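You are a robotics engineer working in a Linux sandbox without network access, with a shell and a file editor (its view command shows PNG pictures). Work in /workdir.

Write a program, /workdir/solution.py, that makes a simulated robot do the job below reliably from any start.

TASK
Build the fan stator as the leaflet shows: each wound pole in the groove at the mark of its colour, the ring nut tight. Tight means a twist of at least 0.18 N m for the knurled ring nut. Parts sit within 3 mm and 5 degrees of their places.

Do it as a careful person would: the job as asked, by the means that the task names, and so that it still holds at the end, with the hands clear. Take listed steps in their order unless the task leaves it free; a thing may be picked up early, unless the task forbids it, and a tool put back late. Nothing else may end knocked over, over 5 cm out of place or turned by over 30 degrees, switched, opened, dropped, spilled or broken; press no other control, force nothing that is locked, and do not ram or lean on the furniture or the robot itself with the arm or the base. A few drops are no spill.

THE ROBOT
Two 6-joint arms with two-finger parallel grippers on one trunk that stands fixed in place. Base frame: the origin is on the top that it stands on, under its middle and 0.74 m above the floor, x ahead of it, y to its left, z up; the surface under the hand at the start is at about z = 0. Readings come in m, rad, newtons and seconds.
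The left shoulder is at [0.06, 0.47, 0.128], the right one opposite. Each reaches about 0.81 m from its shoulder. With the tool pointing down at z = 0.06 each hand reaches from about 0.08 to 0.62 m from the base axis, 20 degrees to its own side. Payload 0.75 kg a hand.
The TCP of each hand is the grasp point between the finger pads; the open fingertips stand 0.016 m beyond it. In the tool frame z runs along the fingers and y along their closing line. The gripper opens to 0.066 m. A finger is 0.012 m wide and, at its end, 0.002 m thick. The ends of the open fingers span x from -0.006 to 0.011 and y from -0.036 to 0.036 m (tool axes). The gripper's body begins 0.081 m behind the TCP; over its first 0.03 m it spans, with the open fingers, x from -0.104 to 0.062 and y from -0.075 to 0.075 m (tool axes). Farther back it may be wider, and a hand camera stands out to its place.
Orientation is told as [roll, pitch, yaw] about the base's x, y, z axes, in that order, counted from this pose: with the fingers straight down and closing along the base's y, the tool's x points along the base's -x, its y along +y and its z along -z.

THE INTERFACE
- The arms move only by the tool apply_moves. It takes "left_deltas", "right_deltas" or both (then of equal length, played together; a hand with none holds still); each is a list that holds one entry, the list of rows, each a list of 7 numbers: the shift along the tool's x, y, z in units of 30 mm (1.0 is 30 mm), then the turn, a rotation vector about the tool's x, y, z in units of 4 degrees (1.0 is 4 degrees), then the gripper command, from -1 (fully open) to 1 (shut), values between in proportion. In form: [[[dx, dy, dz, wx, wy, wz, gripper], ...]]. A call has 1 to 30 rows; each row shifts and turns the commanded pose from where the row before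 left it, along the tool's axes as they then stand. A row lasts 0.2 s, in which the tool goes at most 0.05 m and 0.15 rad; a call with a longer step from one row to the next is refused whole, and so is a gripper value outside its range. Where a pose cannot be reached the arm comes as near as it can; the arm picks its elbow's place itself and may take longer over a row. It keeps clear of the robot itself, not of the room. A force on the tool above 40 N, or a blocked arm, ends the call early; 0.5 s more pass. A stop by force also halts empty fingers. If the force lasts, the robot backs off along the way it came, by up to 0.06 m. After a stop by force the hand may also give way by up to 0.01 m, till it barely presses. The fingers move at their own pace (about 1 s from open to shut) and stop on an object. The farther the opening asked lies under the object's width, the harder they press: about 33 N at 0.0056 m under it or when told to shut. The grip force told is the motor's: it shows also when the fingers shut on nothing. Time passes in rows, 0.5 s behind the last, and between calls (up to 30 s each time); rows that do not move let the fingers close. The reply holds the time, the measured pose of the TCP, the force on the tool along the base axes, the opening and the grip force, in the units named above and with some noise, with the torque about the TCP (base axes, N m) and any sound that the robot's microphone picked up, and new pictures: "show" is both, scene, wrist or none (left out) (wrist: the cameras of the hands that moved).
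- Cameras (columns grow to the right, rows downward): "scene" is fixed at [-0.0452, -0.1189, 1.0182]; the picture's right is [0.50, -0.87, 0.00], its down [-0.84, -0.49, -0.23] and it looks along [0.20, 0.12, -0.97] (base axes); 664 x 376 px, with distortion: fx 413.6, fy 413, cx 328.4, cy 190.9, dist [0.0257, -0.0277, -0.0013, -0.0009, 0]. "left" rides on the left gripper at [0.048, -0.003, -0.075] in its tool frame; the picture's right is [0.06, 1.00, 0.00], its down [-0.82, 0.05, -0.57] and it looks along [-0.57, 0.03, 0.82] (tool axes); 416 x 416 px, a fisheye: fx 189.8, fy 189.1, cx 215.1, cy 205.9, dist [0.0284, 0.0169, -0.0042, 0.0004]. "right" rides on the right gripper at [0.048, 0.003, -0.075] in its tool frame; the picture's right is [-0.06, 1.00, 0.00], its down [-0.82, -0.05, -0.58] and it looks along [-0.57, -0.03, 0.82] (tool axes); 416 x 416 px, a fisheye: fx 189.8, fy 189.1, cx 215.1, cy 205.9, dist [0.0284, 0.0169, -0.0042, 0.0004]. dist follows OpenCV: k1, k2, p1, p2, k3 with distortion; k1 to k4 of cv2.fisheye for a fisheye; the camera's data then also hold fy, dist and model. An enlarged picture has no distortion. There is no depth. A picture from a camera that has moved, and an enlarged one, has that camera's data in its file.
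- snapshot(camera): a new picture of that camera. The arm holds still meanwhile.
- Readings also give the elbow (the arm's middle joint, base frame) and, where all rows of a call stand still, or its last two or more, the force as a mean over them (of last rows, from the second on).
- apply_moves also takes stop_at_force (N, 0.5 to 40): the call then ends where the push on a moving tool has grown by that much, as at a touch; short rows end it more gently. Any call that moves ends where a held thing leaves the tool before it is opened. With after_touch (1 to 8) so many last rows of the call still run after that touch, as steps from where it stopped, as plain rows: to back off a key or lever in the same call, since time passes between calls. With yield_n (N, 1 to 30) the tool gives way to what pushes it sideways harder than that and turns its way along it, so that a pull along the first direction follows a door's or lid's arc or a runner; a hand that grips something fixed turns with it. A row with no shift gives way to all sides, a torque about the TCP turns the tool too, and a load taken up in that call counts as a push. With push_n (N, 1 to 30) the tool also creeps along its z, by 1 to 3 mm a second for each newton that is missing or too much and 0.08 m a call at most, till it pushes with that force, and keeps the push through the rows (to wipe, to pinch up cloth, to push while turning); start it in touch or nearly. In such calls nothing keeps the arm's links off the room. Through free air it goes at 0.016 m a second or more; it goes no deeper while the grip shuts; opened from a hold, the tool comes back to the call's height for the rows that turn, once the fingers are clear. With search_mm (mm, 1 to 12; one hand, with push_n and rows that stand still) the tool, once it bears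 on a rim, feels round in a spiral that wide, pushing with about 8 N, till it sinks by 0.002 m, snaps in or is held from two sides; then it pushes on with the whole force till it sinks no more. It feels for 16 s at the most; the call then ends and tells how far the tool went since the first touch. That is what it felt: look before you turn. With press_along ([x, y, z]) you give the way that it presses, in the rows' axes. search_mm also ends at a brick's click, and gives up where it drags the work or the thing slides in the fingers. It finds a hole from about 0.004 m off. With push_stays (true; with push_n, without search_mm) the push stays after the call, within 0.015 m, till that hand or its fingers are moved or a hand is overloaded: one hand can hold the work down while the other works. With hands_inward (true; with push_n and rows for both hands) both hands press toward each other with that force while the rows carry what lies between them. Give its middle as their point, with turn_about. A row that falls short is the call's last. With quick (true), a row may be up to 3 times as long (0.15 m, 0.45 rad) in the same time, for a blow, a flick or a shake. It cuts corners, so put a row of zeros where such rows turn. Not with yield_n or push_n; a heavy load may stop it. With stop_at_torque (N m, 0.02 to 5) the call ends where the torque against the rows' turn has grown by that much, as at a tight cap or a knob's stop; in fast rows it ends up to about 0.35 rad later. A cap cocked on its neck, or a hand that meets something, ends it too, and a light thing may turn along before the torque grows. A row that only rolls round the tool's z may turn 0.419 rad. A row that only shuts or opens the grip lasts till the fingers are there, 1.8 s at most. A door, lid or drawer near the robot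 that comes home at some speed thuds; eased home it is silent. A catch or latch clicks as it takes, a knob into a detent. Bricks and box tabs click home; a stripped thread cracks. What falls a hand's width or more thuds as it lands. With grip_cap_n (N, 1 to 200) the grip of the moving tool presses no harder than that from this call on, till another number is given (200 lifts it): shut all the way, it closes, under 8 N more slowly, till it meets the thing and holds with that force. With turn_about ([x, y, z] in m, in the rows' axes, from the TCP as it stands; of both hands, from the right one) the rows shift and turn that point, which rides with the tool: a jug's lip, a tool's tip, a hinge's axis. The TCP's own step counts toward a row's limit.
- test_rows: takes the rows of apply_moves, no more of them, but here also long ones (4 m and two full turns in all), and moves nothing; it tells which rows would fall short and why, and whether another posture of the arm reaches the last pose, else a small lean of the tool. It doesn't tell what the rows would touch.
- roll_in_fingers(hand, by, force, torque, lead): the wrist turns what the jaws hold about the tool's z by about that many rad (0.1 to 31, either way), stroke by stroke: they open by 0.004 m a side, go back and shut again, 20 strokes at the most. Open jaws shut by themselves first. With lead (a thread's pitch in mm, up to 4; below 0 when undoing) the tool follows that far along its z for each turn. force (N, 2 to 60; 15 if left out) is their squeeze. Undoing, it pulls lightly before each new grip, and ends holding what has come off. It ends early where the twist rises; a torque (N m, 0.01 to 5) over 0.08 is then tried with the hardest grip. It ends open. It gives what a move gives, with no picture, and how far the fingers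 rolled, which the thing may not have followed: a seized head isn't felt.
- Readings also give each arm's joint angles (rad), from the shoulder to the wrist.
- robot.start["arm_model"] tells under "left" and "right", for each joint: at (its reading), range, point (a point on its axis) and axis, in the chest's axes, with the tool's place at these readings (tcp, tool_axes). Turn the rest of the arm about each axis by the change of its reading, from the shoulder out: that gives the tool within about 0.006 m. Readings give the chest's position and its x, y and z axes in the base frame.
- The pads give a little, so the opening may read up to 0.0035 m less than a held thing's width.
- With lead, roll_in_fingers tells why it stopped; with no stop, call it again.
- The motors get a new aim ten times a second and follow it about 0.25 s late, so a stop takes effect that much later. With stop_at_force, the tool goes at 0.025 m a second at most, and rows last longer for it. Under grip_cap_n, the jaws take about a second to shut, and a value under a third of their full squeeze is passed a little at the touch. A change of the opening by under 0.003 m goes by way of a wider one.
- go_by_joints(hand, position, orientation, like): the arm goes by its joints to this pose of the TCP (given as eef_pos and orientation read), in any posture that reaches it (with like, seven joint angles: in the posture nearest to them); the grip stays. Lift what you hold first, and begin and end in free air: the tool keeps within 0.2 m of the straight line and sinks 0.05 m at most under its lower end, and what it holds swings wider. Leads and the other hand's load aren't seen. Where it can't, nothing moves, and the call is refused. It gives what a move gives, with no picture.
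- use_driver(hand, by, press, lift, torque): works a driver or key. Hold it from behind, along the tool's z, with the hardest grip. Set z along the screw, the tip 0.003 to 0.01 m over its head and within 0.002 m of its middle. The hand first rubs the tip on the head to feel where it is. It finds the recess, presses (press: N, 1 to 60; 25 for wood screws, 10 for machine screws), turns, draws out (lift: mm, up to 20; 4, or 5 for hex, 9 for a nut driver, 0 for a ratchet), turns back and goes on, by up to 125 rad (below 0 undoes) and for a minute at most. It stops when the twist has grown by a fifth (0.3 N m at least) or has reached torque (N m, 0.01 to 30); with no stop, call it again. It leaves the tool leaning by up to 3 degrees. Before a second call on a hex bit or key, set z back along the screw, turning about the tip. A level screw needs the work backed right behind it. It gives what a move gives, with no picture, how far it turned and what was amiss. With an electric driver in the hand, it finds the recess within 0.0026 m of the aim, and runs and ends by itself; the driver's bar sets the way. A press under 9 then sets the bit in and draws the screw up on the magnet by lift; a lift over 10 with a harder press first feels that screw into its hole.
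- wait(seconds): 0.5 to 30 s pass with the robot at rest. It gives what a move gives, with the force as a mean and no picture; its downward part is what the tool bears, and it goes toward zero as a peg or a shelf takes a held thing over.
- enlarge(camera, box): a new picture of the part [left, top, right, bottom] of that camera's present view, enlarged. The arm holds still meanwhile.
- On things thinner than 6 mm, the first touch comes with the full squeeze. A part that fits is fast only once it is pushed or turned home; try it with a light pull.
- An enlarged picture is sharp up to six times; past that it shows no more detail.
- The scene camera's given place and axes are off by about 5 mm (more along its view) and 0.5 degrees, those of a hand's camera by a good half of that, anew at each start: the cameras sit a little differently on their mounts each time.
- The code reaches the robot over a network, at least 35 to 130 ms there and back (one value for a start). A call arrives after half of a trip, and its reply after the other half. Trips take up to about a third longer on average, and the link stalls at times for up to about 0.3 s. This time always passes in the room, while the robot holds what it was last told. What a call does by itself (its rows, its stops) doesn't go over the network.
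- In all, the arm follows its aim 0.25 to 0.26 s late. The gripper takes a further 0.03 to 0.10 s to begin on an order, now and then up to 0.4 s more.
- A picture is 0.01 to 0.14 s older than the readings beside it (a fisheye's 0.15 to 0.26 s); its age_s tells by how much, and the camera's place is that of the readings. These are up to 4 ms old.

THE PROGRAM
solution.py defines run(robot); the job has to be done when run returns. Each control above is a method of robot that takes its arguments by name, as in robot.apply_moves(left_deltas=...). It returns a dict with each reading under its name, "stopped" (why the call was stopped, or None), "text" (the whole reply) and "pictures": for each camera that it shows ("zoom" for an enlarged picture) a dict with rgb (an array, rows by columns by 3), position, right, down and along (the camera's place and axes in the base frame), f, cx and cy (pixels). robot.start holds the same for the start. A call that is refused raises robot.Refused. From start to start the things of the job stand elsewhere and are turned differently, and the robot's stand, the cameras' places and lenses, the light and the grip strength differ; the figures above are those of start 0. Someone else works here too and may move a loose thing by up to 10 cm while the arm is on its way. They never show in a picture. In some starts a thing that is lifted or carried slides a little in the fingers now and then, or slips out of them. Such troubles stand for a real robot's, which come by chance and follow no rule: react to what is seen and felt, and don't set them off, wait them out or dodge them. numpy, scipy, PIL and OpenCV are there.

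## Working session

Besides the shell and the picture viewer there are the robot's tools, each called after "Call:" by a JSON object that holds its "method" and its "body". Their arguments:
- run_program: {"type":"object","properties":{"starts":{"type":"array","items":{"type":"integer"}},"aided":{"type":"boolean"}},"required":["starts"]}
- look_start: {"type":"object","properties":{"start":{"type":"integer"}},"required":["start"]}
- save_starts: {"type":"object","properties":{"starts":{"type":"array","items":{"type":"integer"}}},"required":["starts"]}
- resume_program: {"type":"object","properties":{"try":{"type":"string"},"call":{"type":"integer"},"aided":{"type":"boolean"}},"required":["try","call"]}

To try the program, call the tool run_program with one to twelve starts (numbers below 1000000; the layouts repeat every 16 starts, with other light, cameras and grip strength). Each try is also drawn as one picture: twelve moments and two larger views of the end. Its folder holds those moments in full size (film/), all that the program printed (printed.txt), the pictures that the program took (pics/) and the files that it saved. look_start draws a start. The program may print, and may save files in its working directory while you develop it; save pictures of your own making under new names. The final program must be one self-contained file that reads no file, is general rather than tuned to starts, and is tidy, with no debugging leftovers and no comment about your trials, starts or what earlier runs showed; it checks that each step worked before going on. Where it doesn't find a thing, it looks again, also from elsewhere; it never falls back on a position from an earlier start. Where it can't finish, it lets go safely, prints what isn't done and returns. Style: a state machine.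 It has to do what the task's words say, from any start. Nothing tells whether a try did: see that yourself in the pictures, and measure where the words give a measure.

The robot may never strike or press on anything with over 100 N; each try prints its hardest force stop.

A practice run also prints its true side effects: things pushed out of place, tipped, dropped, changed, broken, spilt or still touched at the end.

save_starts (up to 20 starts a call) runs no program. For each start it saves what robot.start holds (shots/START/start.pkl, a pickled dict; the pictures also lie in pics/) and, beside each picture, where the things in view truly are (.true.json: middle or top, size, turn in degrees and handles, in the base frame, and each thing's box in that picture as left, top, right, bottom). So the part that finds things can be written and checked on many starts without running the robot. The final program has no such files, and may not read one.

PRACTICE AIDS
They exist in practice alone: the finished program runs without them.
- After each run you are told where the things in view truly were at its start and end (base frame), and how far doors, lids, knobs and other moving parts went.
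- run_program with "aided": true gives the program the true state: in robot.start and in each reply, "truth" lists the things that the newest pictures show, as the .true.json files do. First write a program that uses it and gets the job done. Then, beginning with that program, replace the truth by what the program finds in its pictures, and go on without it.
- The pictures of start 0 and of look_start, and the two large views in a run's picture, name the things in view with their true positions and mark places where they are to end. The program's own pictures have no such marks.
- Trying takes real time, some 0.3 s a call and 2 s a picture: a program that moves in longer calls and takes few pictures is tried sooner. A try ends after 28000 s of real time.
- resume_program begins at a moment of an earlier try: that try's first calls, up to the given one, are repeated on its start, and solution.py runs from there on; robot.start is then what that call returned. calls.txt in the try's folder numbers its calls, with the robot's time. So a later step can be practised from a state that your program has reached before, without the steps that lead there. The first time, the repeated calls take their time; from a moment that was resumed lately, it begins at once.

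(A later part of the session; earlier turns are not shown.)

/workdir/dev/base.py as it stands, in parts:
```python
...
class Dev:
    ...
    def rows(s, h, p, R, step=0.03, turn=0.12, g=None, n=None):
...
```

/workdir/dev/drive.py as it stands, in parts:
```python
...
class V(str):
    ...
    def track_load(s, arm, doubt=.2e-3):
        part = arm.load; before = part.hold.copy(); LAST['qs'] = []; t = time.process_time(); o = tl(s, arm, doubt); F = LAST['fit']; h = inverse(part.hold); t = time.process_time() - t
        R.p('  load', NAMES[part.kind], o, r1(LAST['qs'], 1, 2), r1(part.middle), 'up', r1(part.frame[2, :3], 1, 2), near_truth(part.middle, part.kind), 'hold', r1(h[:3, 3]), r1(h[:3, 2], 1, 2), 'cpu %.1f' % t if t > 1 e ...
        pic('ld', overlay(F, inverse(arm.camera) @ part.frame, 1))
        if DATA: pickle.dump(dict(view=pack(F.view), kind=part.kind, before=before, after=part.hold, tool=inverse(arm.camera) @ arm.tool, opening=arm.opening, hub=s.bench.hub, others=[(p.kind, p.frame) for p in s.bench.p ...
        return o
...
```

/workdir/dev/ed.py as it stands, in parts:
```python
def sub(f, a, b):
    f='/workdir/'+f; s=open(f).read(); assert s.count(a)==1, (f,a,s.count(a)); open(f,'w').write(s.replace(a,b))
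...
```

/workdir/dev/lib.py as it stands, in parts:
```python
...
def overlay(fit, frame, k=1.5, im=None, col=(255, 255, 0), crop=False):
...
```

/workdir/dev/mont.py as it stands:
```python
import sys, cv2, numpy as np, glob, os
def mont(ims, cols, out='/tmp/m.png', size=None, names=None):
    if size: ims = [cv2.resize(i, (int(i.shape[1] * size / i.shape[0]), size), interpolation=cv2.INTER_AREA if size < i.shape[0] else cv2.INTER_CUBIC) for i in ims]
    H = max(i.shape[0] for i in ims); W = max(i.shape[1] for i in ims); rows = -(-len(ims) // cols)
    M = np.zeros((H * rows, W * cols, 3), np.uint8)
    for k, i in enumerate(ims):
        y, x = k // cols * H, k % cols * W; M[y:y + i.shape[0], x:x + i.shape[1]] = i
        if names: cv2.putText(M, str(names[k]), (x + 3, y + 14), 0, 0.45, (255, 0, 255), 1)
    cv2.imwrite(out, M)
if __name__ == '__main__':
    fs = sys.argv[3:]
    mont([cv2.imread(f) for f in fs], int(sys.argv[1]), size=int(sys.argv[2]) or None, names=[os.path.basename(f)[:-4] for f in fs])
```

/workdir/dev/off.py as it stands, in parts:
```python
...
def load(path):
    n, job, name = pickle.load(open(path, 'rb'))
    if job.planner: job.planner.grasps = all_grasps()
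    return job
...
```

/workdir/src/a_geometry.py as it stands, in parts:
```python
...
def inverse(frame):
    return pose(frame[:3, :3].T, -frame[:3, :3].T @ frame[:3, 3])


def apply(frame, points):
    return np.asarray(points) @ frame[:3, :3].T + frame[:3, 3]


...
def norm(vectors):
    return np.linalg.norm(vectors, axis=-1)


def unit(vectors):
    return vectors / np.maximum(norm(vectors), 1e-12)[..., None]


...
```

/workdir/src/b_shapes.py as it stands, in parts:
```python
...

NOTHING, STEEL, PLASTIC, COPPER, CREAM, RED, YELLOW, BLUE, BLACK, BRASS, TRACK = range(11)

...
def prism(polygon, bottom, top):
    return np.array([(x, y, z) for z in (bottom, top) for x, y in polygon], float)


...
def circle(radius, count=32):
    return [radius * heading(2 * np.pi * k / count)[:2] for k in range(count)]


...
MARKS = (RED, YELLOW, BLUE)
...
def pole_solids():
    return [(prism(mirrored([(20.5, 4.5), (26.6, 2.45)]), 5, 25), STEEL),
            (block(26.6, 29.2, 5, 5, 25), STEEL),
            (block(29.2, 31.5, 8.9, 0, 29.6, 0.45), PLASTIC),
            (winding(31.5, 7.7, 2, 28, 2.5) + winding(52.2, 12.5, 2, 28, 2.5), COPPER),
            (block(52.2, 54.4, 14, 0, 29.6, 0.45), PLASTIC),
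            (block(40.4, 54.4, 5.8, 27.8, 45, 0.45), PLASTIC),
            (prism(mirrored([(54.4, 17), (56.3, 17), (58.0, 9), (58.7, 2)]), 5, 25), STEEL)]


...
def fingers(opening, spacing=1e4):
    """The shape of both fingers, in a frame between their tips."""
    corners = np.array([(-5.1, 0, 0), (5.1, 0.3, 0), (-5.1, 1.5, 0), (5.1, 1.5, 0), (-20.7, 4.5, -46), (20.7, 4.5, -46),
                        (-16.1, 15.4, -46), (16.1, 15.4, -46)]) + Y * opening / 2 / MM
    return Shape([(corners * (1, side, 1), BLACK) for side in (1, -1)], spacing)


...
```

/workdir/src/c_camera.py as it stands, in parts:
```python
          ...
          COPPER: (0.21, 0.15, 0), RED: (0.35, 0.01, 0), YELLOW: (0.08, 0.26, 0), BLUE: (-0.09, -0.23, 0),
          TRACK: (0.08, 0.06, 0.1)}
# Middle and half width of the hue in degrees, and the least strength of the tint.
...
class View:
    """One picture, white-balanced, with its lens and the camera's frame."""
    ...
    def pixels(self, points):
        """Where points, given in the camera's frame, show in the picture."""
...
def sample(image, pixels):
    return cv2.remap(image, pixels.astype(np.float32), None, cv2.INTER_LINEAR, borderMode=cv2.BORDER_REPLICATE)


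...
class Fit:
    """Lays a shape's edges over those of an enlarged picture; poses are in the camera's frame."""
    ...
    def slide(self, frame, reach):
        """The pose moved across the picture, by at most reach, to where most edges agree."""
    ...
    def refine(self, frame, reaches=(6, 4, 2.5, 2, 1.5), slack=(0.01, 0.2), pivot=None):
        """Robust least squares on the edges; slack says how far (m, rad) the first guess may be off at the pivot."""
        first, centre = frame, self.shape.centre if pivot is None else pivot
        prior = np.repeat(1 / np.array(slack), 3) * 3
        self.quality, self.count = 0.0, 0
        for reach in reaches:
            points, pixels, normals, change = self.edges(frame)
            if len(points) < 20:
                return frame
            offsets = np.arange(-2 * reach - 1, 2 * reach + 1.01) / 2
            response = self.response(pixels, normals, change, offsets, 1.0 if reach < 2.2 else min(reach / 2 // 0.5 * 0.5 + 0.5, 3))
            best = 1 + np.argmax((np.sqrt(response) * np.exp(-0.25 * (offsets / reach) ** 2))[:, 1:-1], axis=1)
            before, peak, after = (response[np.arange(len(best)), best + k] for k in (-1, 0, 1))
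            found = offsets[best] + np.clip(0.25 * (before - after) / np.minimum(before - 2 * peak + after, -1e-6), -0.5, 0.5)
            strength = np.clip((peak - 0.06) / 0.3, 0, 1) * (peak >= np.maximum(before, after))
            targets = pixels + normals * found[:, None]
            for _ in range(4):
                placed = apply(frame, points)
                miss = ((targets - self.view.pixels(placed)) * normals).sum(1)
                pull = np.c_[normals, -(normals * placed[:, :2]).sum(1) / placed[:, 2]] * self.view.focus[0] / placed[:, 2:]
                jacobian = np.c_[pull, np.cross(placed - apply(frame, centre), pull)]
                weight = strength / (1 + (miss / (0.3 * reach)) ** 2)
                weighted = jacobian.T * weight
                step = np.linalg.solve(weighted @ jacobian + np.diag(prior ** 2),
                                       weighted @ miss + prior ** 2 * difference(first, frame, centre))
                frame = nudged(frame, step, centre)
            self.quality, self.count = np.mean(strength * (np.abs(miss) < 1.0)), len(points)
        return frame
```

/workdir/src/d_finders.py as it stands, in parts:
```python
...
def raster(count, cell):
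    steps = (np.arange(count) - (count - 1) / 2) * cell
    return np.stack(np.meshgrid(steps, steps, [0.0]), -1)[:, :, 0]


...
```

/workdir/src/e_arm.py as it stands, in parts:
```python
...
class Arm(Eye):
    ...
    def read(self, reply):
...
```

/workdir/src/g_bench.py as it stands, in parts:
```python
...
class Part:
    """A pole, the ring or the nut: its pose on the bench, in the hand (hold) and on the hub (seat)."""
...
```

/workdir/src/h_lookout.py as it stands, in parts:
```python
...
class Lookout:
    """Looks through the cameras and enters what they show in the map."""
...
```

```bash
cd /workdir && cat dev/drive.py dev/lib.py dev/off.py dev/ed.py dev/harness.py solution.py; ls runs | tail -12; du -sh runs; df -h . | tail -1
```

```text
"""dev only: runs the Job with logging and checkpoints"""
import lib, traceback, builtins, functools
from lib import *
from harness import *
R = None
class V(str):
    __repr__ = str.__str__
def r1(v, k=1e3, n=1): return V('[' + ' '.join('%.*f' % (n, x) for x in np.ravel(v) * k) + ']')
def wrap(cls, name, after):
    f = getattr(cls, name)
    @functools.wraps(f)
    def g(*a, **k):
        t = time.process_time(); out = f(*a, **k)
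        try: after(out, time.process_time() - t, *a, **k)
        except Exception: R.p('logerr', traceback.format_exc())
        return out
    setattr(cls, name, g)
LAST = {}; DATA = False; LIMIT = 900
def near_truth(p, kind):
    key = {RED: 'red w', YELLOW: 'yellow w', BLUE: 'blue w', COPPER: 'conn', BRASS: 'nut'}[kind]
    T = [t for t in getattr(R, 'last_truth', []) if key in t['name']]
    if not T: return ''
    t = min(T, key=lambda t: norm(p - t['centre'])); return 'true-err %s tilt %s' % (r1(p - t['centre'], 1e3, 0), t['tilt'])
def pack(v): return {k: (x.astype(np.float16) if k == 'rgb' else x) for k, x in vars(v).items() if k not in ('chroma', 'light', 'tint')}
def pic(name, im): cv2.imwrite('z%03d_%s.jpg' % (R.n, name), im, [1, 90])
def hooks():
    wrap(Fit, 'refine', lambda o, t, s, *a, **k: (LAST.update(fit=s, frame=o), LAST.setdefault('qs', []).append(s.quality)))
    wrap(Eye, 'close_up', lambda o, t, *a, **k: LAST.update(view=o))
    wrap(PoleFinder, 'find', lambda o, t, *a, **k: LAST.update(score=o[1], found=o[0]))
    fr = lib.find_round
    def find_round(*a, **k):
        o = fr(*a, **k); LAST.update(score=o[1], found=o[0]); return o
    lib.find_round = find_round
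    def ex(o, t, s, eye, kind, point, known=None):
        v = LAST['view']
        if v is None: return R.p('  examine no view', NAMES[kind], r1(point, 1e3, 0))
        f = LAST['found']; c = point if f is None else apply(f, SHAPES[kind].centre)
        R.p('  examine', eye.name, NAMES[kind], 'OK' if o is not None else 'no', '%.2f' % LAST['score'], r1(c, 1e3, 0), '' if f is None else ('up', r1(f[2, :3], 1, 2), 'low', r1(apply(f, SHAPES[kind].corners)[:, 2].min())), near_truth(c, kind), 'cpu %.1f' % t)
        if DATA: pickle.dump(({k: (x.astype(np.float16) if k == 'rgb' else x) for k, x in vars(v).items() if k not in ('chroma', 'light', 'tint')}, kind, point, R.last_truth), open('ex%03d.pkl' % R.n, 'wb'))
        if f is not None: pic('ex', overlay(Fit(v, SHAPES[kind], kind), inverse(v.frame) @ f, 1))
    wrap(Lookout, 'examine', ex)
    def tr(o, t, s, eye, part, slack=None):
        F = LAST['fit']; R.p('  track', NAMES[part.kind], o, '%.2f' % F.quality, r1(part.middle), 'up', r1(part.frame[2, :3], 1, 2), near_truth(part.middle, part.kind)); pic('tr', overlay(F, LAST['frame'], 1))
    wrap(Lookout, 'track', tr)
    tl = Lookout.track_load
    def track_load(s, arm, doubt=.2e-3):
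        part = arm.load; before = part.hold.copy(); LAST['qs'] = []; t = time.process_time(); o = tl(s, arm, doubt); F = LAST['fit']; h = inverse(part.hold); t = time.process_time() - t
        R.p('  load', NAMES[part.kind], o, r1(LAST['qs'], 1, 2), r1(part.middle), 'up', r1(part.frame[2, :3], 1, 2), near_truth(part.middle, part.kind), 'hold', r1(h[:3, 3]), r1(h[:3, 2], 1, 2), 'cpu %.1f' % t if t > 1 else '')
        pic('ld', overlay(F, inverse(arm.camera) @ part.frame, 1))
        if DATA: pickle.dump(dict(view=pack(F.view), kind=part.kind, before=before, after=part.hold, tool=inverse(arm.camera) @ arm.tool, opening=arm.opening, hub=s.bench.hub, others=[(p.kind, p.frame) for p in s.bench.parts if p is not part], truth=getattr(R, 'last_truth', None), state=LAST['state'], doubt=doubt), open('ld%04d.pkl' % R.n, 'wb'))
        return o
    Lookout.track_load = track_load
    def th(o, t, s, eye):
        F = LAST['fit']; R.p('  track hub', o, '%.2f' % F.quality, r1(s.bench.hub[:3, 3])); pic('hub', overlay(F, LAST['frame'], 1, col=(255, 0, 255)))
    wrap(Lookout, 'track_hub', th)
    wrap(Lookout, 'sight_hub', lambda o, t, s, eye: R.p('  sight hub', eye.name, o is not None and r1((eye.camera @ o)[:3, 3]), '%.2f' % LAST['fit'].quality if 'fit' in LAST else ''))
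    wrap(Arm, 'find_fingertips', lambda o, t, s: R.p('  tips', s.name, o, r1(s.tips), '%.2f' % LAST['fit'].quality))
    def nm(o, t, s, parts):
        R.p('  PLAN', o and ('%.1f' % o.cost, o.arm.name, o.part.name, r1(o.part.middle, 1e3, 0), 'up', r1(o.part.frame[2, :3], 1, 1), 'z', r1(o.grasp.frame[:3, 2], 1, 1), 'y', r1(o.grasp.frame[:3, 1], 1, 0), r1(o.grasp.frame[:3, 3], 1e3, 0), 'op %.0f' % (o.grasp.opening * 1e3), 'seat' if o.stand is None else ('stand', r1(apply(o.stand, o.part.shape.centre), 1e3, 0), r1(o.stand[2, :3], 1, 1))), 'cpu %.1f' % t)
    wrap(Planner, 'next_move', nm)
    wrap(Job, 'misfit', lambda o, t, s, part, seat: R.p('  MISFIT %.1f %.1f %.1f' % (o[0] * 1e3, o[1] * 1e3, o[2] / DEG), r1(apply(inverse(s.bench.hub @ seat) @ part.frame, DOVETAIL * (part.shape is POLE))[:2] - DOVETAIL[:2] * (part.shape is POLE)), r1(turn_vector((inverse(s.bench.hub @ seat) @ part.frame)[:3, :3]), 1 / DEG)))
    wrap(Arm, 'close_in', lambda o, t, s, goal: R.p('  close_in err', r1((inverse(goal) @ s.tool)[:3, 3]), r1(turn_vector((inverse(goal) @ s.tool)[:3, :3]), 1 / DEG)))
    wrap(Bench, 'outline_flats', lambda o, t, s: R.p('  fixtures', [(r1(f[:2, 3], 1e3, 0), round(np.arctan2(f[1, 0], f[0, 0]) / DEG)) for f in [s.leaflet, s.hub @ s.plate] + s.boards], 'cpu %.1f' % t))
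    wrap(Bench, 'route', lambda o, t, s, arm, goal: (o is None or len(o) > 1 or t > .5) and R.p('  route', arm.name, o and len(o), 'cpu %.1f' % t))
    def fo(o, t, s, path, stride=.045, free=True):
        R.motion.append(('follow', s.name, s.joints, s.reading - s.command, s.joints - np.array(path)[-1], s.bias.copy(), stride, free))
    wrap(Arm, 'follow', fo)
    def la(o, t, s, goal, tolerance=0):
        e = s.tool[:3, 3] - goal[:3, 3]
        if norm(e) > .002: R.p('  land err', r1(e), 'bias', r1(s.bias, 1e3, 0))
    wrap(Arm, 'land', la)
    def pl(o, t, s, rows, **k):
        txt = R.log[-1][2]['text']; x = [l for l in txt.split('\n') if not l.startswith(('t:', 'left_', 'right_', 'chest', 'left joints', 'right joints'))]
        if x or k: R.p('  play', s.name, {a: b for a, b in k.items() if a != 'press_along'}, x, 'tool', r1(s.tool[:3, 3]), 'op', s.opening, 'T', s.torque[2])
    wrap(Arm, 'play', pl)
def dump(job, state, name):
    eyes = job.bench.arms + [job.scene]; poles = job.lookout.poles
    for e in eyes + [job]: e.robot = None
    job.lookout.poles = None
    pickle.dump((R.n, job, state and state.__name__), open(name, 'wb'))
    for e in eyes + [job]: e.robot = R
    job.lookout.poles = poles
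def run(robot, resume=None, stop=None):
    global R
    R = Logged(robot); R.motion = []; hooks(); lib.print = lambda *a: (R.p('PRINT', *a), builtins.print(*a))
    try:
        if resume:
            R.base, job, name = pickle.load(open(resume, 'rb')); job.lookout.poles = PoleFinder(); job.planner.grasps = all_grasps(); state = getattr(job, name) if name else job.choose
            for e in job.bench.arms + [job.scene, job]: e.robot = R
        else:
            job = Job(R); state = job.find_hub
        while state:
            LAST['state'] = state.__name__; R.p('STATE', state.__name__, 'real %.0f' % (time.time() - R.t0))
            if state.__name__ in ('choose', 'screw'): dump(job, state, 'ck%04d.pkl' % R.n)
            if stop and stop(job, state): break
            state = job.step(state) if hasattr(job, 'step') else state()
            if R.n - R.base > LIMIT: R.p('LIMIT'); break
        dump(job, state, 'end.pkl'); R.p('END real %.0f' % (time.time() - R.t0))
    except Exception:
        R.p(traceback.format_exc()); raise
    finally:
        pickle.dump(R.motion, open('motion.pkl', 'wb'))
import glob, pickle, sys, os, time
for _f in sorted(glob.glob('/workdir/src/[a-y]_*.py')):
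    exec(compile(open(_f).read(), _f, 'exec'))
sys.path.insert(0, '/workdir/dev')
from mont import mont
np.set_printoptions(suppress=True, linewidth=200, precision=2)
def overlay(fit, frame, k=1.5, im=None, col=(255, 255, 0), crop=False):
    if im is None: im = cv2.resize((255 * (fit.view.rgb.clip(0, 255) / 255) ** 0.8).astype(np.uint8)[:, :, ::-1], None, fx=k, fy=k, interpolation=cv2.INTER_CUBIC)
    U = fit.edges(frame)[1]
    for u in U:
        x, y = np.round((u + .5) * k - .5).astype(int); im[y:y + 1, x:x + 1] = col
    if crop and len(U):
        c = ((U.min(0) + U.max(0)) / 2 * k); r = (U.max(0) - U.min(0)).max() * k / 2 + 12
        im = cv2.getRectSubPix(im, (int(2 * r), int(2 * r)), tuple(np.round(c) + .5 * (1 - int(2 * r) % 2)))
    return im
from lib import *
import lib
def load(path):
    n, job, name = pickle.load(open(path, 'rb'))
    if job.planner: job.planner.grasps = all_grasps()
    return job
def why(bench, arm, q, opening=WIDEST, but=None, floor=0.):
    upper, fore, tcp = arm.links(q); tool = tcp @ shift(arm.tips); local, room = hand_points(opening); hand = apply(tool, local)
    elbow = arm.shoulder + upper @ UPPER_ARM
    pts = np.vstack([hand, arm.shoulder + ELBOW_POINTS @ upper.T, elbow + np.linspace(0.06, 0.26, 5)[:, None] * fore[:, 2]]); room = np.r_[room, np.full(len(ELBOW_POINTS), 8 * MM), np.full(5, .022)]
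    names = {id(v): k for k, v in vars(lib).items() if isinstance(v, Shape)}
    out = [(names[id(s)], s.gap(apply(inverse(f), pts)) - room) for s, f in bench.obstacles(but)] + [('floor', bench.floor_gap(pts - floor * Z) - room)]
    out += [('ownfore', rod_gap(np.where((local[:,2:]>-.17),hand,9), elbow, elbow + .22 * fore[:, 2], .022)), ('ownupper', rod_gap(hand, arm.shoulder, elbow, .045))]
    out = sorted((round(g.min() * 1e3, 1), n, tuple((local[g.argmin()] * 1e3).round().astype(int).tolist()) if g.argmin() < len(local) else 'arm') for n, g in out)[:2]
    return round(bench.clearance(arm, q[None], opening, but, floor=floor)[0] * 1e3, 1), [(float(a), b, c) for a, b, c in out]
def sub(f, a, b):
    f='/workdir/'+f; s=open(f).read(); assert s.count(a)==1, (f,a,s.count(a)); open(f,'w').write(s.replace(a,b))
def cut(f, a, b, new):
    """replace from the start of a up to (not including) b"""
    f='/workdir/'+f; s=open(f).read(); assert s.count(a)==1, (f,a,s.count(a)); i=s.index(a); j=s.index(b,i+1) if b else len(s); open(f,'w').write(s[:i]+new+s[j:])
"""dev only: logs calls, pickles checkpoints"""
import pickle, time, cv2, numpy as np
class Logged:
    def __init__(s, robot, base=0):
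        s.r = robot; s.start = robot.start; s.Refused = robot.Refused; s.log = []; s.f = open('log.txt', 'w'); s.base = base; s.t = robot.start.get('t', 0); s.truth = {}; s.t0 = time.time(); s.note(robot.start)
    def note(s, r):
        if r.get('truth'): s.last_truth = r['truth']
        for t in r.get('truth') or []: s.truth[(t['name'], tuple(t['centre']))] = t
    def p(s, *a): print('[%d t%.0f]' % (s.n, s.t), *a, file=s.f, flush=True)
    @property
    def n(s): return s.base + len(s.log)
    def __getattr__(s, name):
        if name.startswith('_') or name in ('r', 'last_truth'): raise AttributeError(name)
        def call(**k):
            t = time.time(); r = getattr(s.r, name)(**k); s.t = r.get('t', s.t); s.note(r)
            s.log.append((name, k, r, time.time() - t)); return r
        return call
    def save(s): pickle.dump((s.start, s.log), open('log.pkl', 'wb'))
def save_view(view, name): cv2.imwrite(name + '.png', (255 * (view.rgb.clip(0, 255) / 255) ** 0.8).astype(np.uint8)[:, :, ::-1])
import sys; sys.path.insert(0, '/workdir/dev')
import drive
drive.DATA = True
def run(robot): drive.run(robot)
025_start4
025_start5
025_start6
025_start7
026_start5
026_start6
027_start1
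027_start11
027_start12
027_start5
027_start6
027_start8
6.8G	runs
/dev/vda        252G  8.3G   73G  11% /
```

```bash
cd /workdir && cat > dev/build.py <<'EOF'
"""concatenates src into one file"""
import glob, sys
parts = [open(f).read().rstrip('\n') for f in sorted(glob.glob('/workdir/src/[a-y]_*.py'))]
open(sys.argv[1] if len(sys.argv) > 1 else '/workdir/solution.py', 'w').write('\n\n\n'.join(parts) + '\n')
EOF
cp solution.py dev/stub.py; ls runs/027_start12/ | grep -c ld; ls runs/027_start12/*_ld.jpg | head -40 | tr '\n' ' '; grep -n "  load" runs/027_start12/log.txt | cut -c1-220 | head -24
```

```text
180
runs/027_start12/z082_ld.jpg runs/027_start12/z085_ld.jpg runs/027_start12/z088_ld.jpg runs/027_start12/z093_ld.jpg runs/027_start12/z098_ld.jpg runs/027_start12/z113_ld.jpg runs/027_start12/z116_ld.jpg runs/027_start12/z117_ld.jpg runs/027_start12/z119_ld.jpg runs/027_start12/z137_ld.jpg runs/027_start12/z140_ld.jpg runs/027_start12/z143_ld.jpg runs/027_start12/z148_ld.jpg runs/027_start12/z153_ld.jpg runs/027_start12/z157_ld.jpg runs/027_start12/z163_ld.jpg runs/027_start12/z168_ld.jpg runs/027_start12/z173_ld.jpg runs/027_start12/z177_ld.jpg runs/027_start12/z192_ld.jpg runs/027_start12/z195_ld.jpg runs/027_start12/z198_ld.jpg runs/027_start12/z203_ld.jpg runs/027_start12/z208_ld.jpg runs/027_start12/z213_ld.jpg runs/027_start12/z217_ld.jpg runs/027_start12/z221_ld.jpg runs/027_start12/z225_ld.jpg runs/027_start12/z229_ld.jpg runs/027_start12/z234_ld.jpg runs/027_start12/z239_ld.jpg runs/027_start12/z244_ld.jpg runs/027_start12/z248_ld.jpg runs/027_start12/z250_ld.jpg runs/027_start12/z252_ld.jpg runs/027_start12/z284_ld.jpg runs/027_start12/z286_ld.jpg runs/027_start12/z304_ld.jpg runs/027_start12/z307_ld.jpg runs/027_start12/z310_ld.jpg 55:[82 t120]   load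 red pole True [0.59 0.59] [112.2 -106.3 81.0] up [-0.00 -0.00 1.00] true-err [0 5 0] tilt 0 hold [46.7 -0.0 31.4] [-0.01 0.00 -1.00] 
59:[85 t122]   load red pole True [0.17 0.37 0.35 0.38 0.36 0.38 0.28 0.13 0.29 0.12] [291.9 -44.4 98.5] up [0.05 0.01 1.00] true-err [1 1 1] tilt 3 hold [46.7 -0.0 32.8] [-0.05 0.00 -1.00] 
62:[88 t125]   load red pole True [0.40 0.34] [291.6 -43.0 70.6] up [0.01 0.00 1.00] true-err [2 1 2] tilt 0 hold [46.7 -0.1 32.8] [-0.05 0.00 -1.00] 
65:[93 t132]   load red pole True [0.36 0.37] [290.9 -43.9 72.7] up [0.01 0.00 1.00] true-err [1 1 2] tilt 0 hold [46.8 -0.0 32.8] [-0.05 0.00 -1.00] 
70:[98 t138]   load red pole True [0.29 0.30 0.29 0.34 0.31 0.26 0.29 0.09 0.26 0.09] [290.6 -43.3 41.8] up [0.00 -0.00 1.00] true-err [2 1 1] tilt 0 hold [46.8 -0.1 32.8] [-0.05 0.00 -1.00] 
84:[113 t158]   load red pole True [0.40 0.38] [298.4 217.8 88.3] up [0.01 0.00 1.00] true-err [5 1 -1] tilt 0 hold [49.0 -0.2 31.9] [0.01 0.01 -1.00] 
88:[116 t162]   load red pole False [0.12 0.21 0.21 0.19 0.25 0.08 0.19 0.08 0.21 0.07] [290.9 23.9 103.3] up [-0.00 -0.00 1.00] true-err [2 1 1] tilt 2 hold [49.0 -0.2 31.9] [0.01 0.01 -1.00] 
90:[117 t162]   load red pole False [0.13 0.22 0.23 0.15 0.24 0.08 0.20 0.08 0.20 0.06] [290.9 23.9 103.3] up [-0.00 -0.00 1.00] true-err [2 1 2] tilt 2 hold [49.0 -0.2 31.9] [0.01 0.01 -1.00] 
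93:[119 t166]   load red pole True [0.18 0.37 0.39 0.30 0.35 0.31 0.18 0.10 0.14 0.09] [122.2 17.4 78.2] up [0.05 0.01 1.00] true-err [2 4 -2] tilt 2 hold [49.0 -0.0 33.7] [-0.04 -0.01 -1.00] 
104:[137 t186]   load red pole True [0.41 0.40] [120.0 16.6 76.0] up [0.02 0.00 1.00] true-err [2 4 -2] tilt 0 hold [47.9 -0.1 32.4] [-0.00 -0.01 -1.00] 
108:[140 t189]   load red pole True [0.15 0.25 0.22 0.23 0.29 0.08 0.22 0.08 0.18 0.08] [292.0 28.6 103.1] up [0.14 0.02 0.99] true-err [2 3 0] tilt 2 hold [48.3 -0.4 32.5] [-0.14 -0.03 -0.99] 
111:[143 t192]   load red pole True [0.32 0.28 0.33 0.28 0.24 0.26 0.17 0.09 0.16 0.08] [294.3 26.8 68.3] up [0.01 0.00 1.00] true-err [3 3 0] tilt 5 hold [48.3 -0.4 32.5] [-0.14 -0.03 -0.99] 
115:[148 t199]   load red pole True [0.33 0.24] [293.1 26.3 74.2] up [0.01 -0.00 1.00] true-err [3 2 0] tilt 6 hold [48.3 -0.4 32.5] [-0.14 -0.03 -0.99] 
120:[153 t205]   load red pole True [0.30 0.27 0.32 0.24 0.23 0.24 0.15 0.07 0.20 0.09] [293.2 25.6 59.3] up [0.00 -0.01 1.00] true-err [3 3 0] tilt 6 hold [48.3 -0.4 32.5] [-0.14 -0.03 -0.99] 
124:[157 t224]   load red pole True [0.12 0.36 0.23 0.38 0.20 0.38 0.17 0.38 0.15 0.11] [300.9 23.5 56.4] up [-0.21 -0.05 0.98] true-err [3 1 -1] tilt 13 hold [47.9 -0.2 32.5] [0.08 -0.00 -1.00] 
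128:[163 t232]   load red pole True [0.26 0.30 0.29 0.28 0.23 0.24 0.11 0.12 0.24 0.10] [292.6 24.5 73.1] up [0.00 -0.00 1.00] true-err [3 2 -1] tilt 0 hold [47.8 -0.3 32.5] [0.08 -0.00 -1.00] 
131:[168 t240]   load red pole True [0.27 0.29 0.26 0.14 0.25 0.29 0.16 0.13 0.20 0.10] [292.0 26.1 73.4] up [0.01 0.00 1.00] true-err [3 2 -1] tilt 0 hold [47.8 -0.3 32.5] [0.08 -0.00 -1.00] cpu 1.0
136:[173 t246]   load red pole True [0.28 0.31 0.32 0.18 0.18 0.32 0.21 0.12 0.11 0.11] [292.9 25.7 45.4] up [0.01 0.00 1.00] true-err [3 2 -2] tilt 0 hold [47.8 -0.3 32.5] [0.08 -0.00 -1.00] 
140:[177 t251]   load red pole True [0.28 0.32 0.22 0.33 0.24 0.34 0.20 0.13 0.16 0.14] [292.8 25.4 39.4] up [0.00 -0.00 1.00] true-err [3 1 -2] tilt 0 hold [47.8 -0.3 32.5] [0.08 -0.00 -1.00] 
155:[192 t271]   load red pole True [0.11 0.49] [138.9 152.7 78.6] up [-0.01 0.00 1.00] true-err [4 3 -1] tilt 1 hold [43.7 -0.2 31.6] [0.01 0.00 -1.00] 
158:[195 t274]   load red pole True [0.29 0.39 0.28 0.41 0.17 0.11 0.19 0.14 0.19 0.12] [231.1 -6.8 101.2] up [-0.01 0.00 1.00] true-err [1 3 -2] tilt 0 hold [43.2 -0.2 32.1] [0.01 0.00 -1.00] 
161:[198 t276]   load red pole True [0.37 0.33] [232.6 -10.0 73.8] up [-0.01 0.01 1.00] true-err [2 2 -2] tilt 0 hold [43.1 -0.2 32.0] [0.01 0.00 -1.00] 
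165:[203 t283]   load red pole True [0.36 0.35] [230.7 -6.3 68.7] up [0.01 -0.01 1.00] true-err [2 3 -2] tilt 1 hold [43.1 -0.2 32.0] [0.02 0.00 -1.00] 
168:[208 t290]   load red pole True [0.34 0.32] [232.4 -6.7 72.0] up [-0.00 -0.00 1.00] true-err [1 2 -2] tilt 1 hold [43.2 -0.2 32.0] [0.02 0.00 -1.00] 
```

```bash
cd /workdir/runs/027_start12 && python ../../dev/mont.py 3 416 z082_ld.jpg z085_ld.jpg z098_ld.jpg z116_ld.jpg z140_ld.jpg z177_ld.jpg
```

```text
(no output)
```

View /tmp/m.png

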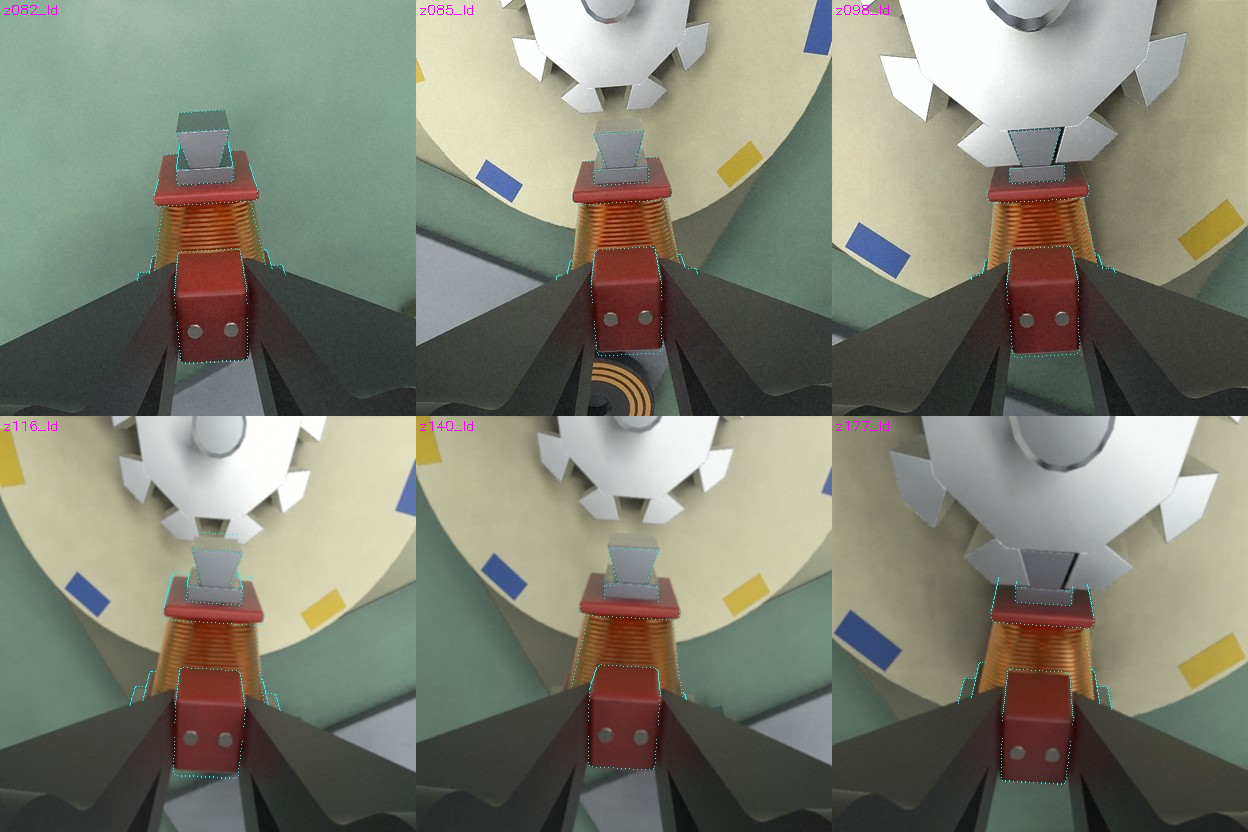

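```bash
cd /workdir/dev && cat > ld.py <<'EOF'
from lib import *
def unpack(d):
    v = View.__new__(View); vars(v).update(d); rgb = v.rgb = d['rgb'].astype(np.float32)
    pic = dict(rgb=rgb, f=d['focus'][0], fy=d['focus'][1], cx=d['middle'][0], cy=d['middle'][1], model=d['model'], dist=d['dist'])
    return View(pic, np.ones(3), d['frame'])
def get(f):
    d = pickle.load(open(f, 'rb')); d['view'] = unpack(d['view']); d['file'] = f; return d
def fit_of(d):
    v = d['view']; c = inverse(v.frame); sh = SHAPES[d['kind']]; mid = apply(v.frame @ d['tool'] @ d['before'], sh.centre)
    scr = [(fingers(d['opening'] + .5 * MM), d['tool'])] + [(SHAPES[k], c @ f) for k, f in d['others'] if norm(apply(f, SHAPES[k].centre) - mid) < .11] + ([(HUB_CORE, c @ d['hub'])] if sh is POLE else [])
    return Fit(v, sh, d['kind'], scr)
def plain(v, k=1): return cv2.resize((255 * (v.rgb.clip(0, 255) / 255) ** 0.8).astype(np.uint8)[:, :, ::-1], None, fx=k, fy=k, interpolation=cv2.INTER_CUBIC)
EOF
python - <<'EOF'
from ld import *
fs = sorted(glob.glob('/workdir/runs/027_start*/ld*.pkl'))
import collections
L = [pickle.load(open(f,'rb')) for f in fs]
print(collections.Counter((f.split('/')[3], d['kind']) for f, d in zip(fs, L)))
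print(L[0]['truth'][:3])
ims=[]
for st, kind in (('start12', RED), ('start5', YELLOW), ('start1', BLUE)):
    f = [f for f, d in zip(fs, L) if f.split('/')[3].endswith(st) and d['kind'] == kind and d['state']=='grasp'][0]
    d = get(f); im = overlay(fit_of(d), d['tool'] @ d['after'], 3); ims.append(im[250:1200, 380:880]); print(f, d['view'].focus)
cv2.imwrite('/tmp/m.png', np.hstack(ims))
EOF
```

```text
Counter({('027_start12', 5): 90, ('027_start8', 6): 28, ('027_start1', 6): 27, ('027_start6', 7): 23, ('027_start6', 9): 23, ('027_start5', 5): 22, ('027_start6', 6): 22, ('027_start8', 5): 22, ('027_start11', 5): 21, ('027_start11', 6): 21, ('027_start5', 6): 21, ('027_start1', 5): 20, ('027_start6', 5): 19, ('027_start1', 7): 15, ('027_start5', 7): 14, ('027_start5', 3): 7, ('027_start1', 9): 6, ('027_start5', 9): 6, ('027_start6', 3): 6, ('027_start1', 3): 5})
[{'name': 'red wound pole', 'centre': [0.339, 0.291, 0.083], 'size': [0.038, 0.034, 0.045], 'yaw': -177.0, 'tilt': 22, 'foot_top_z': [0.055, 0.111]}, {'name': 'yellow wound pole', 'centre': [0.186, 0.365, 0.031], 'size': [0.038, 0.034, 0.045], 'yaw': -89.0, 'tilt': 0, 'foot_top_z': [0.008, 0.053]}, {'name': 'blue wound pole', 'centre': [0.091, -0.156, 0.023], 'size': [0.038, 0.034, 0.045], 'yaw': 48.0, 'tilt': 0, 'foot_top_z': [0.0, 0.045]}]
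/workdir/runs/027_start12/ld0082.pkl [518.5 518.5]
/workdir/runs/027_start5/ld0204.pkl [484.6 484.6]
/workdir/runs/027_start1/ld0405.pkl [528.9 528.9]
```

View /tmp/m.png

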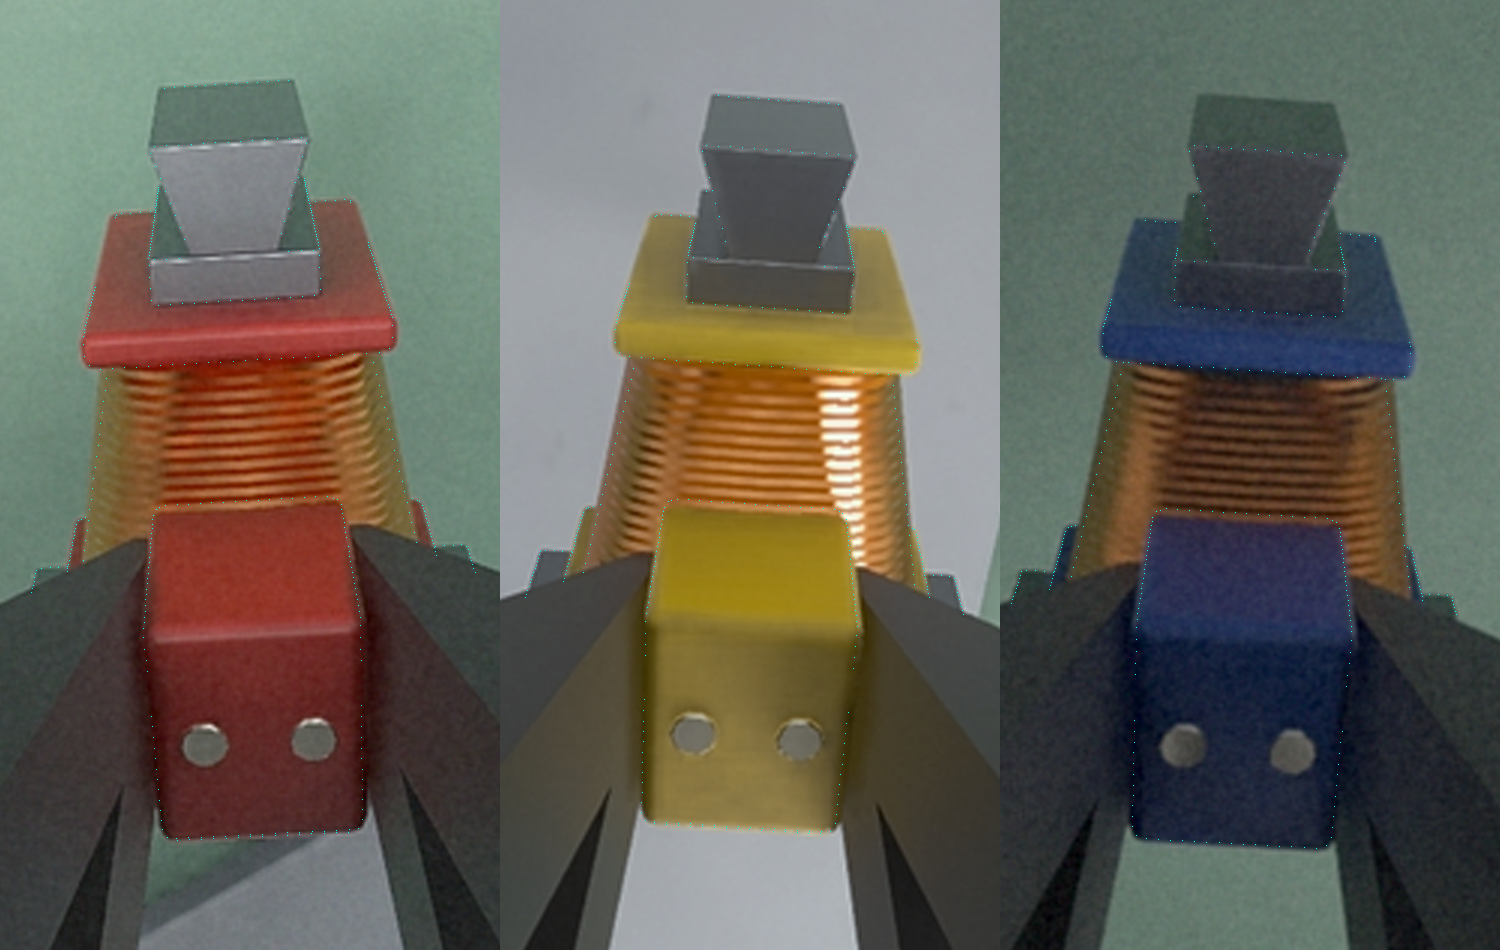

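```bash
cd /workdir/dev && cat > t_pins.py <<'EOF'
from ld import *
fs = sorted(glob.glob('/workdir/runs/027_start*/ld*.pkl')); out=[]
for f in fs:
    d = pickle.load(open(f,'rb'))
    if d['kind'] not in MARKS or d['state'] not in ('grasp','set_down'): continue
    d = get(f); F = fit_of(d); v = d['view']
    fr = F.refine(F.slide(d['tool'] @ d['after'], 2*MM), (8,6,4,3,2,2,1.5,1.5), (.01,.2))
    if F.quality < .45: continue
    g = raster(120, .1*MM) + np.array([49, 0, 45])*MM
    ch = sample(v.chroma, v.pixels(apply(fr, g))); s = norm(ch); m = s < .5*np.median(s)
    m[:, :10] = m[:, -10:] = 0; m[:12] = m[-12:] = 0
    n, _, st, c = cv2.connectedComponentsWithStats(m.astype(np.uint8)); k = [i for i in range(1, n) if 200 < st[i,4] < 900]
    if len(k) != 2: continue
    p = (c[k] - 59.5) * .1 + (49, 0); p = p[np.argsort(p[:,1])]
    sight = unit(apply(inverse(fr), np.zeros(3)) - np.array([49,0,45])*MM)
    out.append(np.r_[p.ravel(), np.sqrt(st[k,4]/np.pi)*.1, sight[0]/sight[2], F.quality, d['kind']])
out = np.array(out); print(len(out)); print(out[np.argsort(out[:,6])][::2]); print(out.mean(0), out.std(0))
EOF
python t_pins.py
```

```text
14
[[47.82 -2.98 47.84  3.1   1.22  1.27 -0.65  0.47  6.  ]
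 [47.86 -2.97 47.84  3.12  1.31  1.3  -0.62  0.52  5.  ]
 [47.85 -2.92 47.85  3.15  1.34  1.35 -0.6   0.48  5.  ]
 [47.8  -3.07 47.81  3.02  1.34  1.37 -0.55  0.5   5.  ]
 [47.26 -2.93 47.26  3.09  1.22  1.23  0.25  0.55  6.  ]
 [46.57 -3.04 46.56  3.09  1.3   1.31  0.56  0.48  6.  ]
 [47.36 -2.92 47.4   3.15  1.39  1.38  0.6   0.52  7.  ]]
[47.55 -3.   47.56  3.06  1.31  1.32 -0.06  0.49  5.86] [0.44 0.08 0.44 0.07 0.06 0.05 0.59 0.02 0.74]
```

```bash
cd /workdir/dev && cat > t_load.py <<'EOF'
from ld import *
import lib, types
class FakeArm:
    def __init__(s, d):
        s.d = d; s.camera = d['view'].frame; s.tool = s.camera @ d['tool']; s.opening = d['opening']
        s.load = Part(d['kind'], s.tool @ d['before'], .1); s.load.hold = d['before'].copy()
    def close_up(s, *a): return s.d['view']
    def screens(s): return [(fingers(s.opening + .5 * MM), s.d['tool'])]
def one(d):
    arm = FakeArm(d); L = Lookout.__new__(Lookout); L.bench = types.SimpleNamespace(hub=d['hub'], parts=[Part(k, f, .1) for k, f in d['others']] + [arm.load])
    return arm, L
KEY = {RED: 'red w', YELLOW: 'yellow w', BLUE: 'blue w', COPPER: 'conn', BRASS: 'nut'}
def truth(d, p):
    T = [t for t in d['truth'] if KEY[d['kind']] in t['name']]
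    return min(T, key=lambda t: norm(p - t['centre'])) if T else None
if __name__ == '__main__':
    fs = sorted(glob.glob('/workdir/runs/%s/ld*.pkl' % sys.argv[1]))[::int(sys.argv[2])]; rows = []
    qs = []; rf = Fit.refine
    def refine(s, *a, **k):
        o = rf(s, *a, **k); qs.append(s.quality); return o
    Fit.refine = refine
    for f in fs:
        d = get(f)
        if d['kind'] not in MARKS: continue
        arm, L = one(d); qs.clear(); t = time.process_time(); ok = L.track_load(arm, d['doubt']); t = time.process_time() - t
        p = arm.load; T = truth(d, p.middle); old = arm.tool @ d['after']
        if T is None or T['tilt'] > 40: continue
        e = np.degrees(np.arccos(p.frame[2, 2])) - T['tilt']; e0 = np.degrees(np.arccos(min(1, old[2, 2]))) - T['tilt']
        rows.append((ok, abs(e), abs(e0), max(qs), t))
        if len(sys.argv) > 3 and (abs(e) > float(sys.argv[3]) or not ok): print(f[18:], d['state'], ok, np.array(qs), 'tilt', T['tilt'], 'err %.1f old %.1f' % (e, e0), (p.middle - T['centre']) * 1e3, inverse(p.hold)[:3, 3] * 1e3)
    r = np.array(rows); print(len(r), 'ok', r[:, 0].mean(), 'tilt err pct', np.percentile(r[:, 1], [50, 80, 95, 100]), 'old', np.percentile(r[:, 2], [50, 80, 95, 100]), 'q', np.percentile(r[:, 3], [0, 5, 20, 50, 90]), 'cpu', r[:, 4].mean())
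EOF
export OMP_NUM_THREADS=1 OPENBLAS_NUM_THREADS=1; (python t_load.py 027_start12 1 & python t_load.py '027_start[1568]' 3; wait)
python - <<'EOF'
import sys; sys.path.insert(0,'/workdir/dev')
from ed import *
sub('src/b_shapes.py', 'BLACK, BRASS, TRACK = range(11)', 'BLACK, BRASS, TRACK, TIN = range(12)')
sub('src/b_shapes.py', '''(58.7, 2)]), 5, 25), STEEL)]''', '''(58.7, 2)]), 5, 25), STEEL),
            *((prism(circle(1.3, 14), 44, 45.5) + (47.45, y, 0), TIN) for y in (-3.03, 3.03))]''')
sub('src/c_camera.py', 'TRACK: (0.08, 0.06, 0.1)}', 'TRACK: (0.08, 0.06, 0.1), TIN: (0, 0.02, 0)}')
sub('src/c_camera.py', '1.0 if reach < 2.2 else min(reach / 2 // 0.5 * 0.5 + 0.5, 3))', 'min(round(reach + 0.9) / 2, 3))')
sub('src/c_camera.py', '(np.abs(miss) < 1.0)', '(np.abs(miss) < 0.67 * reach)')
EOF
(python t_load.py 027_start12 1 & python t_load.py '027_start[1568]' 3; wait)
```

```text
75 ok 1.0 tilt err pct [0.49 0.85 5.7  7.92] old [0.5  0.84 4.94 6.72] q [0.25 0.31 0.37 0.43 0.54] cpu 0.35500087556000026
89 ok 0.898876404494382 tilt err pct [0.39 0.73 4.36 5.96] old [0.42 0.73 4.52 5.96] q [0.2  0.23 0.29 0.33 0.41] cpu 0.871777703764045
75 ok 1.0 tilt err pct [0.47 0.78 3.2  6.63] old [0.5  0.84 4.94 6.72] q [0.24 0.34 0.4  0.46 0.55] cpu 0.3363403084399998
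89 ok 0.9887640449438202 tilt err pct [0.37 0.66 3.29 5.64] old [0.42 0.73 4.52 5.96] q [0.23 0.26 0.32 0.36 0.45] cpu 0.7548743860674162
```

```bash
cd /workdir/dev && export OMP_NUM_THREADS=1 OPENBLAS_NUM_THREADS=1; (python t_load.py 027_start12 1 1.5 > /tmp/a & python t_load.py '027_start[1568]' 2 1.5 > /tmp/b; wait); cut -c1-200 /tmp/a /tmp/b
```

```text
start12/ld0143.pkl align True [0.31 0.34 0.32 0.31 0.25 0.27 0.17 0.09 0.18 0.09] tilt 5 err -4.2 old -4.2 [3.32 2.75 0.6 ] [48.28 -0.4  32.51]
start12/ld0148.pkl align True [0.32 0.34 0.33 0.31 0.2  0.3  0.17 0.09 0.2  0.1 ] tilt 6 err -5.6 old -5.6 [3.08 2.3  0.45] [48.27 -0.4  32.51]
start12/ld0153.pkl lower True [0.29 0.28 0.22 0.3  0.23 0.27 0.17 0.08 0.18 0.09] tilt 6 err -5.6 old -5.6 [3.23 2.58 0.58] [48.27 -0.39 32.51]
start12/ld0221.pkl lower True [0.26 0.23 0.27 0.28 0.16 0.28 0.22 0.16 0.22 0.11] tilt 0 err 4.5 old 4.5 [-0.33  2.83 -2.8 ] [42.63 -0.02 32.21]
start12/ld0225.pkl lower True [0.24 0.33 0.27 0.29 0.15 0.3  0.2  0.17 0.23 0.11] tilt 0 err 2.0 old 4.5 [-0.36  2.87 -3.45] [42.21 -0.   33.01]
start12/ld0248.pkl lower True [0.19 0.27 0.3  0.28 0.17 0.28 0.17 0.16 0.18 0.12] tilt 0 err 5.1 old 0.8 [ 0.05  3.05 -2.37] [42.84 -0.02 31.81]
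start12/ld0479.pkl lower False [0.17 0.23 0.21 0.23 0.2  0.17 0.22 0.16 0.2  0.11] tilt 0 err 0.7 old 0.7 [ 1.31  1.91 -2.02] [47.03 -0.27 31.96]
89 ok 0.9887640449438202 tilt err pct [0.37 0.66 3.29 5.64] old [0.42 0.73 4.52 5.96] q [0.23 0.26 0.32 0.36 0.45] cpu 0.7064407377865172
start5/ld0093.pkl align True [0.47 0.43] tilt 7 err -6.8 old -6.8 [1.25 2.36 2.07] [49.48 -0.25 31.93]
start5/ld0118.pkl lower True [0.27 0.44] tilt 8 err -1.8 old -1.7 [0.05 1.69 0.44] [49.2  -0.15 34.04]
start5/ld0214.pkl align True [0.49 0.42] tilt 5 err -4.8 old -4.8 [2.11 2.66 0.6 ] [48.65 -0.1  32.59]
start5/ld0223.pkl lower True [0.26 0.39 0.18 0.36 0.14 0.38 0.17 0.14 0.17 0.11] tilt 10 err -7.6 old -7.5 [ 2.23  2.86 -0.  ] [48.98 -0.11 32.19]
start6/ld0252.pkl align True [0.39 0.36] tilt 4 err -3.1 old -3.1 [ 5.34  0.12 -0.78] [50.35 -0.18 30.53]
start6/ld0261.pkl lower True [0.33 0.42] tilt 5 err -4.5 old -4.5 [ 5.82 -0.1  -0.89] [50.36 -0.12 30.5 ]
start6/ld0333.pkl grasp False [0.08 0.09 0.07 0.12 0.12 0.07 0.12 0.07 0.08 0.05] tilt 0 err 0.4 old 0.4 [ 4.16  2.79 61.93] [46.86 -0.   32.76]
start6/ld0435.pkl lower True [0.49 0.52] tilt 9 err -3.4 old -3.4 [5.08 1.86 2.13] [50.21 -0.23 30.24]
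start8/ld0118.pkl carry True [0.2  0.25 0.34 0.21 0.39 0.15 0.28 0.13 0.27 0.1 ] tilt 4 err 6.4 old 6.3 [ 4.05 -5.07  1.36] [49.57  0.03 31.35]
start8/ld0126.pkl align True [0.37 0.38] tilt 6 err -5.4 old -5.4 [ 5.01 -5.17  1.65] [49.54  0.07 31.5 ]
start8/ld0136.pkl lower True [0.21 0.32 0.25 0.38 0.21 0.19 0.21 0.4  0.25 0.11] tilt 9 err -1.6 old -1.5 [ 4.76 -5.69  0.86] [49.13  0.04 32.44]
111 ok 0.990990990990991 tilt err pct [0.45 0.79 3.96 7.63] old [0.5  0.89 5.09 7.45] q [0.12 0.34 0.4  0.46 0.57] cpu 0.32814815451351353
```

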